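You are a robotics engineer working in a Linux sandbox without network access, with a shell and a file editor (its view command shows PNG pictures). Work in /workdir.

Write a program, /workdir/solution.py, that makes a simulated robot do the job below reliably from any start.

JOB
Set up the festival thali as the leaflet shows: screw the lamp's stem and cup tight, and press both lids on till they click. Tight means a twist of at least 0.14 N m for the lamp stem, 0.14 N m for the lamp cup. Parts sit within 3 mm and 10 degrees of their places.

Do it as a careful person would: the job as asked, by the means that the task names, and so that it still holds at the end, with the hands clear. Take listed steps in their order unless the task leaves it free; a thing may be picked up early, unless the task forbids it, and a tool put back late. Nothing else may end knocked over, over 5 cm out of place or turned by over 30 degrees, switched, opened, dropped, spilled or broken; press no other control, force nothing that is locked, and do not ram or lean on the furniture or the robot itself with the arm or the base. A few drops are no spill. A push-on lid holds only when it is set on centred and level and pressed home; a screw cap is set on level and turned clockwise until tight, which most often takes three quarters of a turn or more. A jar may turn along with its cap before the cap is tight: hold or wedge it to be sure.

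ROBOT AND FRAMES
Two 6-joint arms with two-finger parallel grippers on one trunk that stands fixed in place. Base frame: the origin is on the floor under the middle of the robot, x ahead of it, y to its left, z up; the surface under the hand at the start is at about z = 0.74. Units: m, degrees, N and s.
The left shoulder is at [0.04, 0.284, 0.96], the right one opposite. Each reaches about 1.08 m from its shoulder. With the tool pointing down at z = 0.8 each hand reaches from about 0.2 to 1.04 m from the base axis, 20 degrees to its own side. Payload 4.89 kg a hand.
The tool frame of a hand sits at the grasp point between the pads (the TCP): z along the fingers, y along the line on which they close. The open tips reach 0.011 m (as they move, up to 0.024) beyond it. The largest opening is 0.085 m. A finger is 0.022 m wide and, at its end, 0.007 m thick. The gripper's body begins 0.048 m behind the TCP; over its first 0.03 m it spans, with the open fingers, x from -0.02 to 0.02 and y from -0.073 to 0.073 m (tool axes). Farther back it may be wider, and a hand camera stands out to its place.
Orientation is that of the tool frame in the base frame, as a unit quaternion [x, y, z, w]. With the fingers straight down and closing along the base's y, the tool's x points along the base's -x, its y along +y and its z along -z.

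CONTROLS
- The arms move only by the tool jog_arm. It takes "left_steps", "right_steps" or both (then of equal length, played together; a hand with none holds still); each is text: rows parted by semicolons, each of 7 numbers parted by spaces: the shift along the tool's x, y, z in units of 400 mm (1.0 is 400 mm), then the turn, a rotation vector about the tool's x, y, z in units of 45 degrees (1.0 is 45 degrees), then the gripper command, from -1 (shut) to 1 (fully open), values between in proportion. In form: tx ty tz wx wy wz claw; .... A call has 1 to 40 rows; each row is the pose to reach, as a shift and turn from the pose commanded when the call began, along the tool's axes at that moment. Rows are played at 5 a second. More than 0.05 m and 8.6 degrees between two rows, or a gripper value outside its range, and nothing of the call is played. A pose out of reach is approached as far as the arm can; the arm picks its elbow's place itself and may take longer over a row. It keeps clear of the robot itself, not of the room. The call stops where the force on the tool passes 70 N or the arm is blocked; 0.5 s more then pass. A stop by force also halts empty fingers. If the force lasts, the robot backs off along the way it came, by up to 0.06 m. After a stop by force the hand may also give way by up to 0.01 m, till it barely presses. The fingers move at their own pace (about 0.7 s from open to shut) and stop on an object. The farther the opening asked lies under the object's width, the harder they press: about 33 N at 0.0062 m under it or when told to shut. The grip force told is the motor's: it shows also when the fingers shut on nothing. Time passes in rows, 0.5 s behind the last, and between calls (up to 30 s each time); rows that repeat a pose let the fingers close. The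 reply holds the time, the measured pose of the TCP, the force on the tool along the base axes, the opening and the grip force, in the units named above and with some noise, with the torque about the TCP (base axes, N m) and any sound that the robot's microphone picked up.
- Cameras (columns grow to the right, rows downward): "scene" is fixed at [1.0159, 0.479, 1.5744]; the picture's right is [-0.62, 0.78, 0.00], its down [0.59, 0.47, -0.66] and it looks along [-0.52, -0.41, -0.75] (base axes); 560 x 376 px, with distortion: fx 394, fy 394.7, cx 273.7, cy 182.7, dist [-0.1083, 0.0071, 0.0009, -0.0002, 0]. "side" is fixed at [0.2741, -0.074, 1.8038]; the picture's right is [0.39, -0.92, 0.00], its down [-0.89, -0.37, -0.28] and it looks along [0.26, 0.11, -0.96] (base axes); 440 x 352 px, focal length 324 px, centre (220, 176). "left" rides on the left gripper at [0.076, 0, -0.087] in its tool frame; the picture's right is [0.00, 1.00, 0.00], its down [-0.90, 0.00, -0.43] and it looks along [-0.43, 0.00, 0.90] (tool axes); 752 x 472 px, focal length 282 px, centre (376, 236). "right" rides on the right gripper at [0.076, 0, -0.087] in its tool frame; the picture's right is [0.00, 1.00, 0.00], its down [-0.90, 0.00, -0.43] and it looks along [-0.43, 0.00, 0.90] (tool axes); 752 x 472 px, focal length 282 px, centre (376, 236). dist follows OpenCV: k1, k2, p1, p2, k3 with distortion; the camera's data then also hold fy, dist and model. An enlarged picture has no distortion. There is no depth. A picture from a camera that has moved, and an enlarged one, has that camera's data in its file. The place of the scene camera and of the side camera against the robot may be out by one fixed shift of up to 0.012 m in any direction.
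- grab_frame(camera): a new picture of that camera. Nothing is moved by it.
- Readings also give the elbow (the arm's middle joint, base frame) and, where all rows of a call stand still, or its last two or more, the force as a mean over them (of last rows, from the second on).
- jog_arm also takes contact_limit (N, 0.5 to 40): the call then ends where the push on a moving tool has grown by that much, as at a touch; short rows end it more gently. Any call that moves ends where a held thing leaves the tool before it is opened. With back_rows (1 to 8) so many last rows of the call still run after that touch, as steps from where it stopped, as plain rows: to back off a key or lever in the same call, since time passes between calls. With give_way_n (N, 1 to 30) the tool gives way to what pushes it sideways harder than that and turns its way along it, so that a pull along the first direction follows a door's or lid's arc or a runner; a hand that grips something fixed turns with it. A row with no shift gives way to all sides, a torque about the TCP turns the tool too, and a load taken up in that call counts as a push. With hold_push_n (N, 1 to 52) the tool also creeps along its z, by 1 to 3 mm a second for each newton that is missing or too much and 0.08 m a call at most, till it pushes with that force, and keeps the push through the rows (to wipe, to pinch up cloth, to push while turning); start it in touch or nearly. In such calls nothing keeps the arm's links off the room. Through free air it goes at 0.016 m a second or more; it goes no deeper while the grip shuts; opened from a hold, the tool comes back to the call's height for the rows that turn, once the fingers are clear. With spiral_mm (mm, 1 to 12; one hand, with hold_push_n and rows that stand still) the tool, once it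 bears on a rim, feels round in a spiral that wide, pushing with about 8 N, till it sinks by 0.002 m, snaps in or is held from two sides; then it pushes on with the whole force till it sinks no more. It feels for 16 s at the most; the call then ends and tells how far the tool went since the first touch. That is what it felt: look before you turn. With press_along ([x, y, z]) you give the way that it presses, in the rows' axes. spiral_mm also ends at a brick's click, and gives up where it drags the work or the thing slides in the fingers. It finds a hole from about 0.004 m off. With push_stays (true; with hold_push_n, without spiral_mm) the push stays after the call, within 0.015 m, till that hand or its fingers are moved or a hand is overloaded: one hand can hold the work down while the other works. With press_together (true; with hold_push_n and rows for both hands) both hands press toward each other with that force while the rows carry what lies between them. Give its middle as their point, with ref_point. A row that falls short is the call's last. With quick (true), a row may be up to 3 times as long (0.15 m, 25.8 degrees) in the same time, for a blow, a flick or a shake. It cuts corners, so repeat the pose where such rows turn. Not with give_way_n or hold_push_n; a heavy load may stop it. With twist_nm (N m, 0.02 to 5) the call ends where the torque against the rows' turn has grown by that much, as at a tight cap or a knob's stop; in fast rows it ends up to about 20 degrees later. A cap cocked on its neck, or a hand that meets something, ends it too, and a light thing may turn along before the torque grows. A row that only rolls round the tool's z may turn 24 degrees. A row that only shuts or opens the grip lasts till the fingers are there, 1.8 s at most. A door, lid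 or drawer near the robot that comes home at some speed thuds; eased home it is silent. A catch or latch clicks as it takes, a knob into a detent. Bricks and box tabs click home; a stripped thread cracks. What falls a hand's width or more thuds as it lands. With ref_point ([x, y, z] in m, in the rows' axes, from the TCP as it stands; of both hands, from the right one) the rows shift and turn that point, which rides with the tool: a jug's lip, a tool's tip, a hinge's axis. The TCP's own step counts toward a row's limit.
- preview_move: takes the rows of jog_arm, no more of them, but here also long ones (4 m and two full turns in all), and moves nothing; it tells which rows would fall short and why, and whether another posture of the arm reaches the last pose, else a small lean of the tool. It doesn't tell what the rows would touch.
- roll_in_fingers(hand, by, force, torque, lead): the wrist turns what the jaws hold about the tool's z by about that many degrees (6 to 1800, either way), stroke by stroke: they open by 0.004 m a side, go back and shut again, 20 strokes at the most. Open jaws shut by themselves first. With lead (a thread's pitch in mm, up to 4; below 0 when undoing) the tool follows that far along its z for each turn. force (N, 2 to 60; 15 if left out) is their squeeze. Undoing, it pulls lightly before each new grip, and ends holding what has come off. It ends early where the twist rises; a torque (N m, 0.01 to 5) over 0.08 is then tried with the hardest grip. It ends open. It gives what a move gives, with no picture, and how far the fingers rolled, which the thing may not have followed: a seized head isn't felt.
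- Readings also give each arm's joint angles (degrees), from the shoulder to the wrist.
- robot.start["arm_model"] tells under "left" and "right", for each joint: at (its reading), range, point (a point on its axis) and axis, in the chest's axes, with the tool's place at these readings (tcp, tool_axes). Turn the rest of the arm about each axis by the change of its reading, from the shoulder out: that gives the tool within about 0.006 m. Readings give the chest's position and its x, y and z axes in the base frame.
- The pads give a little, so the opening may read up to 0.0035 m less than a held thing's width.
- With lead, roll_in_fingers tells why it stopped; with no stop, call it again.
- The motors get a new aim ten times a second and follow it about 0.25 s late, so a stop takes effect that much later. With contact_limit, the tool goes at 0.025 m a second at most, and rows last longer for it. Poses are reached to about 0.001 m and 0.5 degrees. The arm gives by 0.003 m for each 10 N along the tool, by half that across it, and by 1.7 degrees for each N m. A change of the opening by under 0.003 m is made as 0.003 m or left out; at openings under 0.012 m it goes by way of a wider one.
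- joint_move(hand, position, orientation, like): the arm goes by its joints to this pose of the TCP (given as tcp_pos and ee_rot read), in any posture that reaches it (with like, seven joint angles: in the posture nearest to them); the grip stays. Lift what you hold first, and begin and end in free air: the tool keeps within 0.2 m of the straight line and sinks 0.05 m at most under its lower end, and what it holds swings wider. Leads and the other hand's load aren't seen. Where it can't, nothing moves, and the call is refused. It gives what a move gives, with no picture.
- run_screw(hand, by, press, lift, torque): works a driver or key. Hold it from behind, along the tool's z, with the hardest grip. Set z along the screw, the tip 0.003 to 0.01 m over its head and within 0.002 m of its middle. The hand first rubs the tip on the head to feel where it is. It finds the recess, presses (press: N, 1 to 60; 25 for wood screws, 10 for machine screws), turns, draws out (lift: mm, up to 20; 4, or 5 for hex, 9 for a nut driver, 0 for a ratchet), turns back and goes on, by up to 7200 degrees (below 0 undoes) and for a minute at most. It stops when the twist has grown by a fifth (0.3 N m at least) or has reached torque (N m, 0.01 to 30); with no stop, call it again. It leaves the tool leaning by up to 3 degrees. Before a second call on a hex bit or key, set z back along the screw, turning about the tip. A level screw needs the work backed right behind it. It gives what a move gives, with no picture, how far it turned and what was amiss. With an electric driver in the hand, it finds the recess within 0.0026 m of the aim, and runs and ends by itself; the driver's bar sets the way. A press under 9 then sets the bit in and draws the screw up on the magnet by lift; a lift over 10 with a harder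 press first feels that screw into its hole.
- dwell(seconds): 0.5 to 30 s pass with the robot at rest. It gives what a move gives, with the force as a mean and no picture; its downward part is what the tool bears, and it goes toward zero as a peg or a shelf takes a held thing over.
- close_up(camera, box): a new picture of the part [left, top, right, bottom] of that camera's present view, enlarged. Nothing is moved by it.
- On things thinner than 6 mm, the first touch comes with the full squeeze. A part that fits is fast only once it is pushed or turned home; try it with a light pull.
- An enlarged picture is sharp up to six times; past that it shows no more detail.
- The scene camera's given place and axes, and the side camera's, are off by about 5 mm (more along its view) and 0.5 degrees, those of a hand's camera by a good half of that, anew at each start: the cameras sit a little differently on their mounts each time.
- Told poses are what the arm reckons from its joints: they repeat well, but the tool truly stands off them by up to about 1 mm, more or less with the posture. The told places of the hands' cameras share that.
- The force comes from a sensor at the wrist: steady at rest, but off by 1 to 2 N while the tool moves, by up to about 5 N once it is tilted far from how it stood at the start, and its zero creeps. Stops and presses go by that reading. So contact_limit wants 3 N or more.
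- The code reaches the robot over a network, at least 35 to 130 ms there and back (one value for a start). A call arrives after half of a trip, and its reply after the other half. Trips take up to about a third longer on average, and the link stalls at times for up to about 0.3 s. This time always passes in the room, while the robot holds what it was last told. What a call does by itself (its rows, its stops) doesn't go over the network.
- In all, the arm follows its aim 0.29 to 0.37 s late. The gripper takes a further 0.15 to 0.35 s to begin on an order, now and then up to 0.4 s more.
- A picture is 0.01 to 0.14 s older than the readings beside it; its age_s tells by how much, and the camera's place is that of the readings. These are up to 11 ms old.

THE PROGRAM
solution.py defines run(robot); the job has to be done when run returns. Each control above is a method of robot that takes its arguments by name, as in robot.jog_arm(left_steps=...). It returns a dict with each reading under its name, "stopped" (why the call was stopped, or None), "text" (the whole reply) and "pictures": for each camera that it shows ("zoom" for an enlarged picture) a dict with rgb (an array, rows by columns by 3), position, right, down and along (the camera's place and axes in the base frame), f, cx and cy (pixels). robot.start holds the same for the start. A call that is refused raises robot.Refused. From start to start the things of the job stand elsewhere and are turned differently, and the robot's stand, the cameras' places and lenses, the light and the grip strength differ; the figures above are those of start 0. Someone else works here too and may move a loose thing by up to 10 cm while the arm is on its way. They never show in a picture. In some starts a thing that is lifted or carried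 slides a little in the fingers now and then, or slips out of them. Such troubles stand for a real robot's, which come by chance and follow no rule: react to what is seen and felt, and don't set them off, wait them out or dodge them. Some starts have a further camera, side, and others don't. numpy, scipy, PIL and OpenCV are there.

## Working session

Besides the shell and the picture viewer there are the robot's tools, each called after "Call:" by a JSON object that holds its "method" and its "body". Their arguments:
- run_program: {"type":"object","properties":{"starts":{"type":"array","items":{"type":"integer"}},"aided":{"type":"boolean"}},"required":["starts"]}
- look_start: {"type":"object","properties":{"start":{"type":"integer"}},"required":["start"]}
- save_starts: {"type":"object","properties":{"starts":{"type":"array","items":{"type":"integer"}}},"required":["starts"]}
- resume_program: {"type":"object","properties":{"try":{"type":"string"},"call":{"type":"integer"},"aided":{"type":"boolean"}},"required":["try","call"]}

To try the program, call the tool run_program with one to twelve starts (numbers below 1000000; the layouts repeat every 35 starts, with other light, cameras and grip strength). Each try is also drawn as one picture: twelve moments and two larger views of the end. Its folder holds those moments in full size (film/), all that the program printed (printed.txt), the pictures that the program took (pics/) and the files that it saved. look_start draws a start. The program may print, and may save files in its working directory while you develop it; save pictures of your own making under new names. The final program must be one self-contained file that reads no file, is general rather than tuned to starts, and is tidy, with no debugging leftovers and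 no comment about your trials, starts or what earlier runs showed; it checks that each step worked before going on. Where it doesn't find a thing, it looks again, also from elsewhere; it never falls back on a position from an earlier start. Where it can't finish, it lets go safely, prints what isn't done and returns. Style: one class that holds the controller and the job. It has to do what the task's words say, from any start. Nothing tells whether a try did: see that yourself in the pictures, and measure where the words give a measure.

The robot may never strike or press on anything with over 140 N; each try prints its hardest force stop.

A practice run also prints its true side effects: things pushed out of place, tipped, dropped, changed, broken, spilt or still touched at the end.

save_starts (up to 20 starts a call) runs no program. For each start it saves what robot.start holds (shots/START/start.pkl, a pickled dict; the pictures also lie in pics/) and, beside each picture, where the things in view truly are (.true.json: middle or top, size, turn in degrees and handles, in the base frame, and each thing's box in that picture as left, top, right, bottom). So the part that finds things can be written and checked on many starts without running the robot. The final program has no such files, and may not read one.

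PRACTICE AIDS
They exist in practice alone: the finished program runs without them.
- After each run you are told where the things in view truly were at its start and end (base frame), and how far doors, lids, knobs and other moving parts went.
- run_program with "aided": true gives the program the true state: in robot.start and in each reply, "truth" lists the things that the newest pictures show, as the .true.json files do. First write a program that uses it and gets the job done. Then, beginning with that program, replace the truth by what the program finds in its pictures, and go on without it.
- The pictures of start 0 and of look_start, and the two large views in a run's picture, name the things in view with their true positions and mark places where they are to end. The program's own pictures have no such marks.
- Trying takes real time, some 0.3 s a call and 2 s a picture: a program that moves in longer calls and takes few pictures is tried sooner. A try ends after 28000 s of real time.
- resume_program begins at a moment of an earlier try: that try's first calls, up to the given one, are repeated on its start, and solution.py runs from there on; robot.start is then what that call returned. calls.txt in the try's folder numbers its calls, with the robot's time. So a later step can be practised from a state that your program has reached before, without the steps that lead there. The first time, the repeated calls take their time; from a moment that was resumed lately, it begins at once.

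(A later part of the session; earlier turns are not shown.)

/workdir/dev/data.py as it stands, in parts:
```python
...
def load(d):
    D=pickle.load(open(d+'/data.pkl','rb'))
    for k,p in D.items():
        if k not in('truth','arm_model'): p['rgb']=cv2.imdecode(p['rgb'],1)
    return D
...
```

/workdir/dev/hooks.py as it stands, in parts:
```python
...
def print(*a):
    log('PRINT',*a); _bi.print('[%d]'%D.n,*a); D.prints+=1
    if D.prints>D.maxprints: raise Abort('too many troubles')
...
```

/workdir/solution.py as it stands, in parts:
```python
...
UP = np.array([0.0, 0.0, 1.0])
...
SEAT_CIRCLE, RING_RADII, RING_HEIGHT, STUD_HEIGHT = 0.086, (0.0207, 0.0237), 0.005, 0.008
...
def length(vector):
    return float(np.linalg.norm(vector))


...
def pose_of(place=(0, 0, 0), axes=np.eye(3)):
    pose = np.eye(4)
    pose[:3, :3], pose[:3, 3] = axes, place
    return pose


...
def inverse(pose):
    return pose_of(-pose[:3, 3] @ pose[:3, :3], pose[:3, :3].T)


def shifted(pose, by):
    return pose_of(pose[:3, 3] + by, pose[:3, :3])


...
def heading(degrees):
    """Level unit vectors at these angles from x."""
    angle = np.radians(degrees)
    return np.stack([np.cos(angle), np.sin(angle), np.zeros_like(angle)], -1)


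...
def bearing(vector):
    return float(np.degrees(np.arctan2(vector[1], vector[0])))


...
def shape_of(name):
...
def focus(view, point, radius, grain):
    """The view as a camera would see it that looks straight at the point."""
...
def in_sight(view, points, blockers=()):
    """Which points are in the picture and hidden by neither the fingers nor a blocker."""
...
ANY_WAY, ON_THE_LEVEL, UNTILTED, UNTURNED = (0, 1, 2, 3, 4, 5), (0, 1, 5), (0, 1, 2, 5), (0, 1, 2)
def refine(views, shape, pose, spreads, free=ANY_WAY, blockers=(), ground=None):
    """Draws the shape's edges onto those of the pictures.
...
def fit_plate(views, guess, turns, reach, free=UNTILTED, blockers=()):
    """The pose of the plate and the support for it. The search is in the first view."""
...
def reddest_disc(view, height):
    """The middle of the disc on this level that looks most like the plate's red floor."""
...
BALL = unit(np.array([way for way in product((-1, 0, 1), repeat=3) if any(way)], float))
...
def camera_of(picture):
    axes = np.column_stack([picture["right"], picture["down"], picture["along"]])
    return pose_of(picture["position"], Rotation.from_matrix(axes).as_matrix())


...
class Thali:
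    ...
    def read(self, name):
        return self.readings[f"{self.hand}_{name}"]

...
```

View /tmp/m2.png

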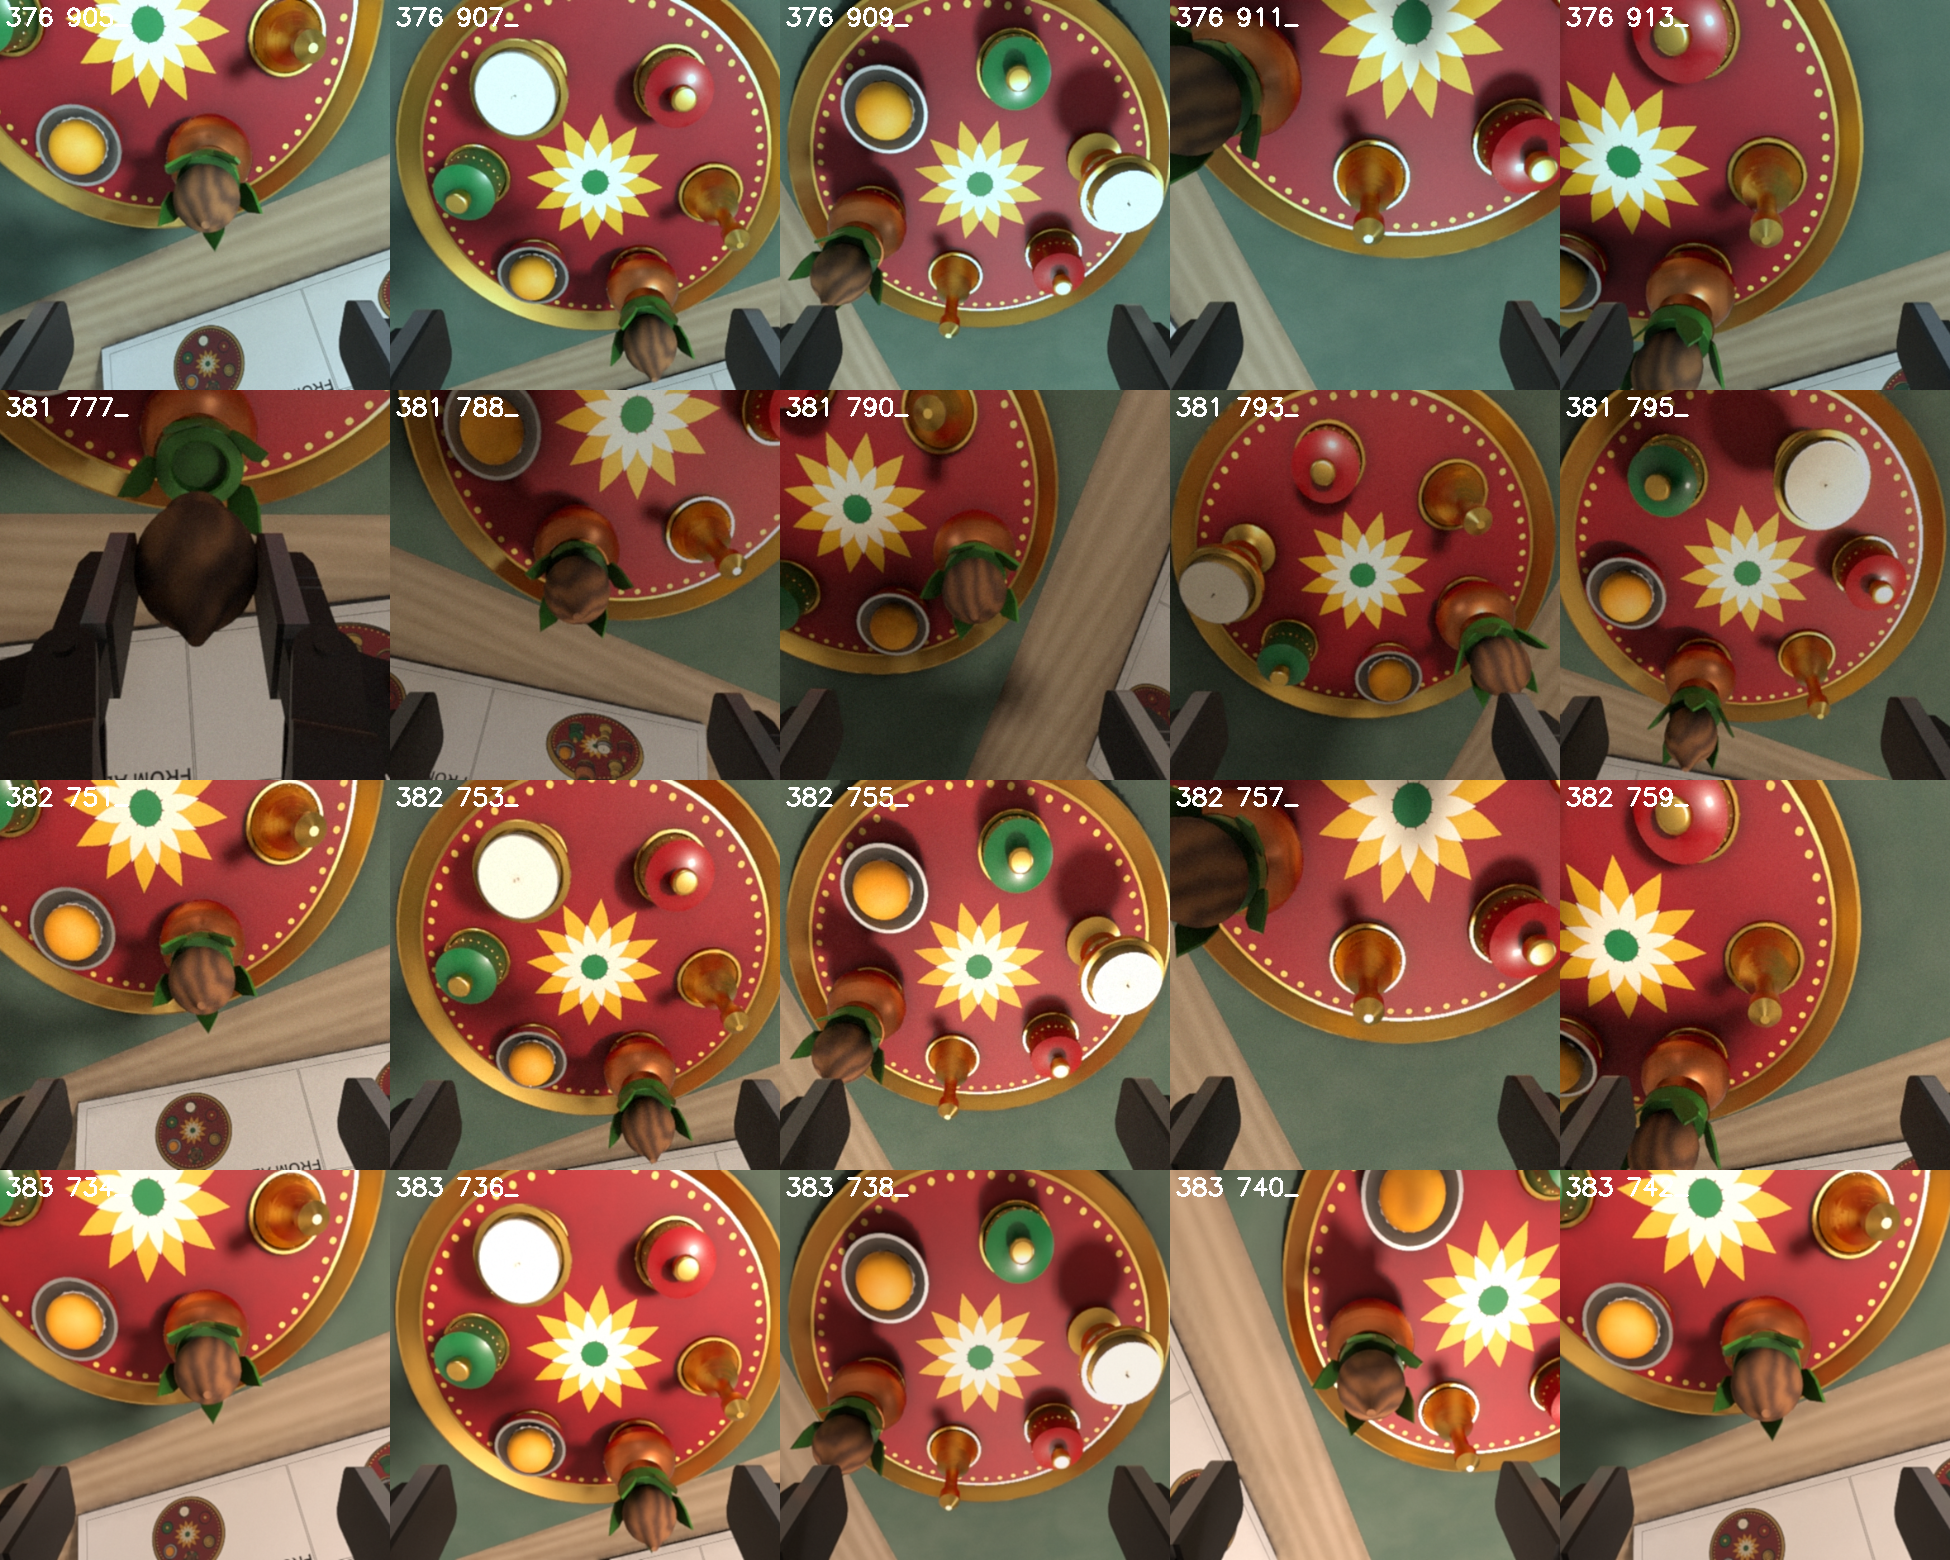

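```bash
cd /workdir && cat > /tmp/lad381.py <<'E'
import sys,glob,os,json
exec(open('/workdir/dev/final_v2.py').read())
def view(f):
    j=json.load(open(f[:-3]+'json')); rgb=np.float32(cv2.imread(f)[...,::-1])
    cam=camera_of(j)
    return SimpleNamespace(rgb=rgb,f=j['f'],centre=np.array([j['cx'],j['cy']])-.5,inside=np.pad(np.ones_like(rgb[6:,6:,0]),3),paints=None,camera=cam,board_colour=np.array([70,90,75.]),tool=shifted(cam,UP),opening=.085)
d='/workdir/runs/046_start381'
F=[d+'/pics/%d_zoom.png'%k for k in (795,793,790,788)]
V=[];g=None
for f in F:
    v=view(f)
    g0=pose_of(reddest_disc(v,.754))
    p0,s0=fit_plate([v],g0,np.arange(-3,3.1,1.5),0.03,ANY_WAY)
    p,s=fit_plate([v],g0 if g is None else g,np.arange(-15,15.1,1.5) if g is None else np.arange(-3,3.1,1.5),0.03,ANY_WAY)
    print(os.path.basename(f),'old score %.2f'%s0,'new %.2f'%s,p[:3,3].round(4),round(bearing(p[:2,0]),1))
    if g is None: g=p
    v.camera=inverse(p)@v.camera; V.append(v)
h=pose_of(SEAT_CIRCLE*heading(-60))
print([bool(in_sight(v,h[:3,3]+.03*BALL).all()) for v in V])
for S in (V,V[:2],V[2:],[V[0],V[2]],[V[1],V[3]]):
    b=refine([focus(v,h[:3,3]+.015*UP,.046,.0003) for v in S],shape_of('bowl'),h,(.001,.0007,.0004,.0003),UNTURNED,[(shape_of('laddoo'),shifted(h,.0048*UP))])
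    l=refine([focus(v,h[:3,3]+.02*UP,.046,.0003) for v in S],shape_of('laddoo'),shifted(h,.0048*UP),(.002,.0015,.001,.0007,.0004,.0003),UNTURNED,[(shape_of('bowl'),b)])
    print(len(S),'views; from bowl %.1f mm, from plate seat %.1f mm, z %.1f; bowl off seat %.1f z %.1f'%(length((l-b)[:2,3])*1e3,length((l-h)[:2,3])*1e3,l[2,3]*1e3,length((b-h)[:2,3])*1e3,b[2,3]*1e3))
E
python3 /tmp/lad381.py; python3 -m py_compile solution.py && echo compiles; grep -nE "open\(|truth|imread|imwrite|pickle|np\.load" solution.py; grep -c "^class " solution.py; cmp solution.py runs/046_start381/solution.py && echo "same as tried"
```

```text
795_zoom.png old score 0.55 new 0.55 [0.7346 0.0698 0.7561] -0.4
793_zoom.png old score 0.38 new 0.38 [0.7342 0.0685 0.7563] -0.3
790_zoom.png old score 0.40 new 0.40 [0.7346 0.0686 0.7567] -0.3
788_zoom.png old score 0.58 new 0.58 [0.7349 0.0702 0.7567] -0.3
[True, True, True, False]
4 views; from bowl 0.8 mm, from plate seat 0.9 mm, z 6.5; bowl off seat 1.2 z 1.7
2 views; from bowl 1.6 mm, from plate seat 0.8 mm, z 6.3; bowl off seat 1.9 z 2.4
2 views; from bowl 0.7 mm, from plate seat 1.0 mm, z 7.3; bowl off seat 1.2 z 1.6
2 views; from bowl 1.2 mm, from plate seat 0.9 mm, z 7.7; bowl off seat 1.3 z 1.7
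2 views; from bowl 0.8 mm, from plate seat 0.9 mm, z 6.6; bowl off seat 1.2 z 1.7
compiles
1
same as tried
```

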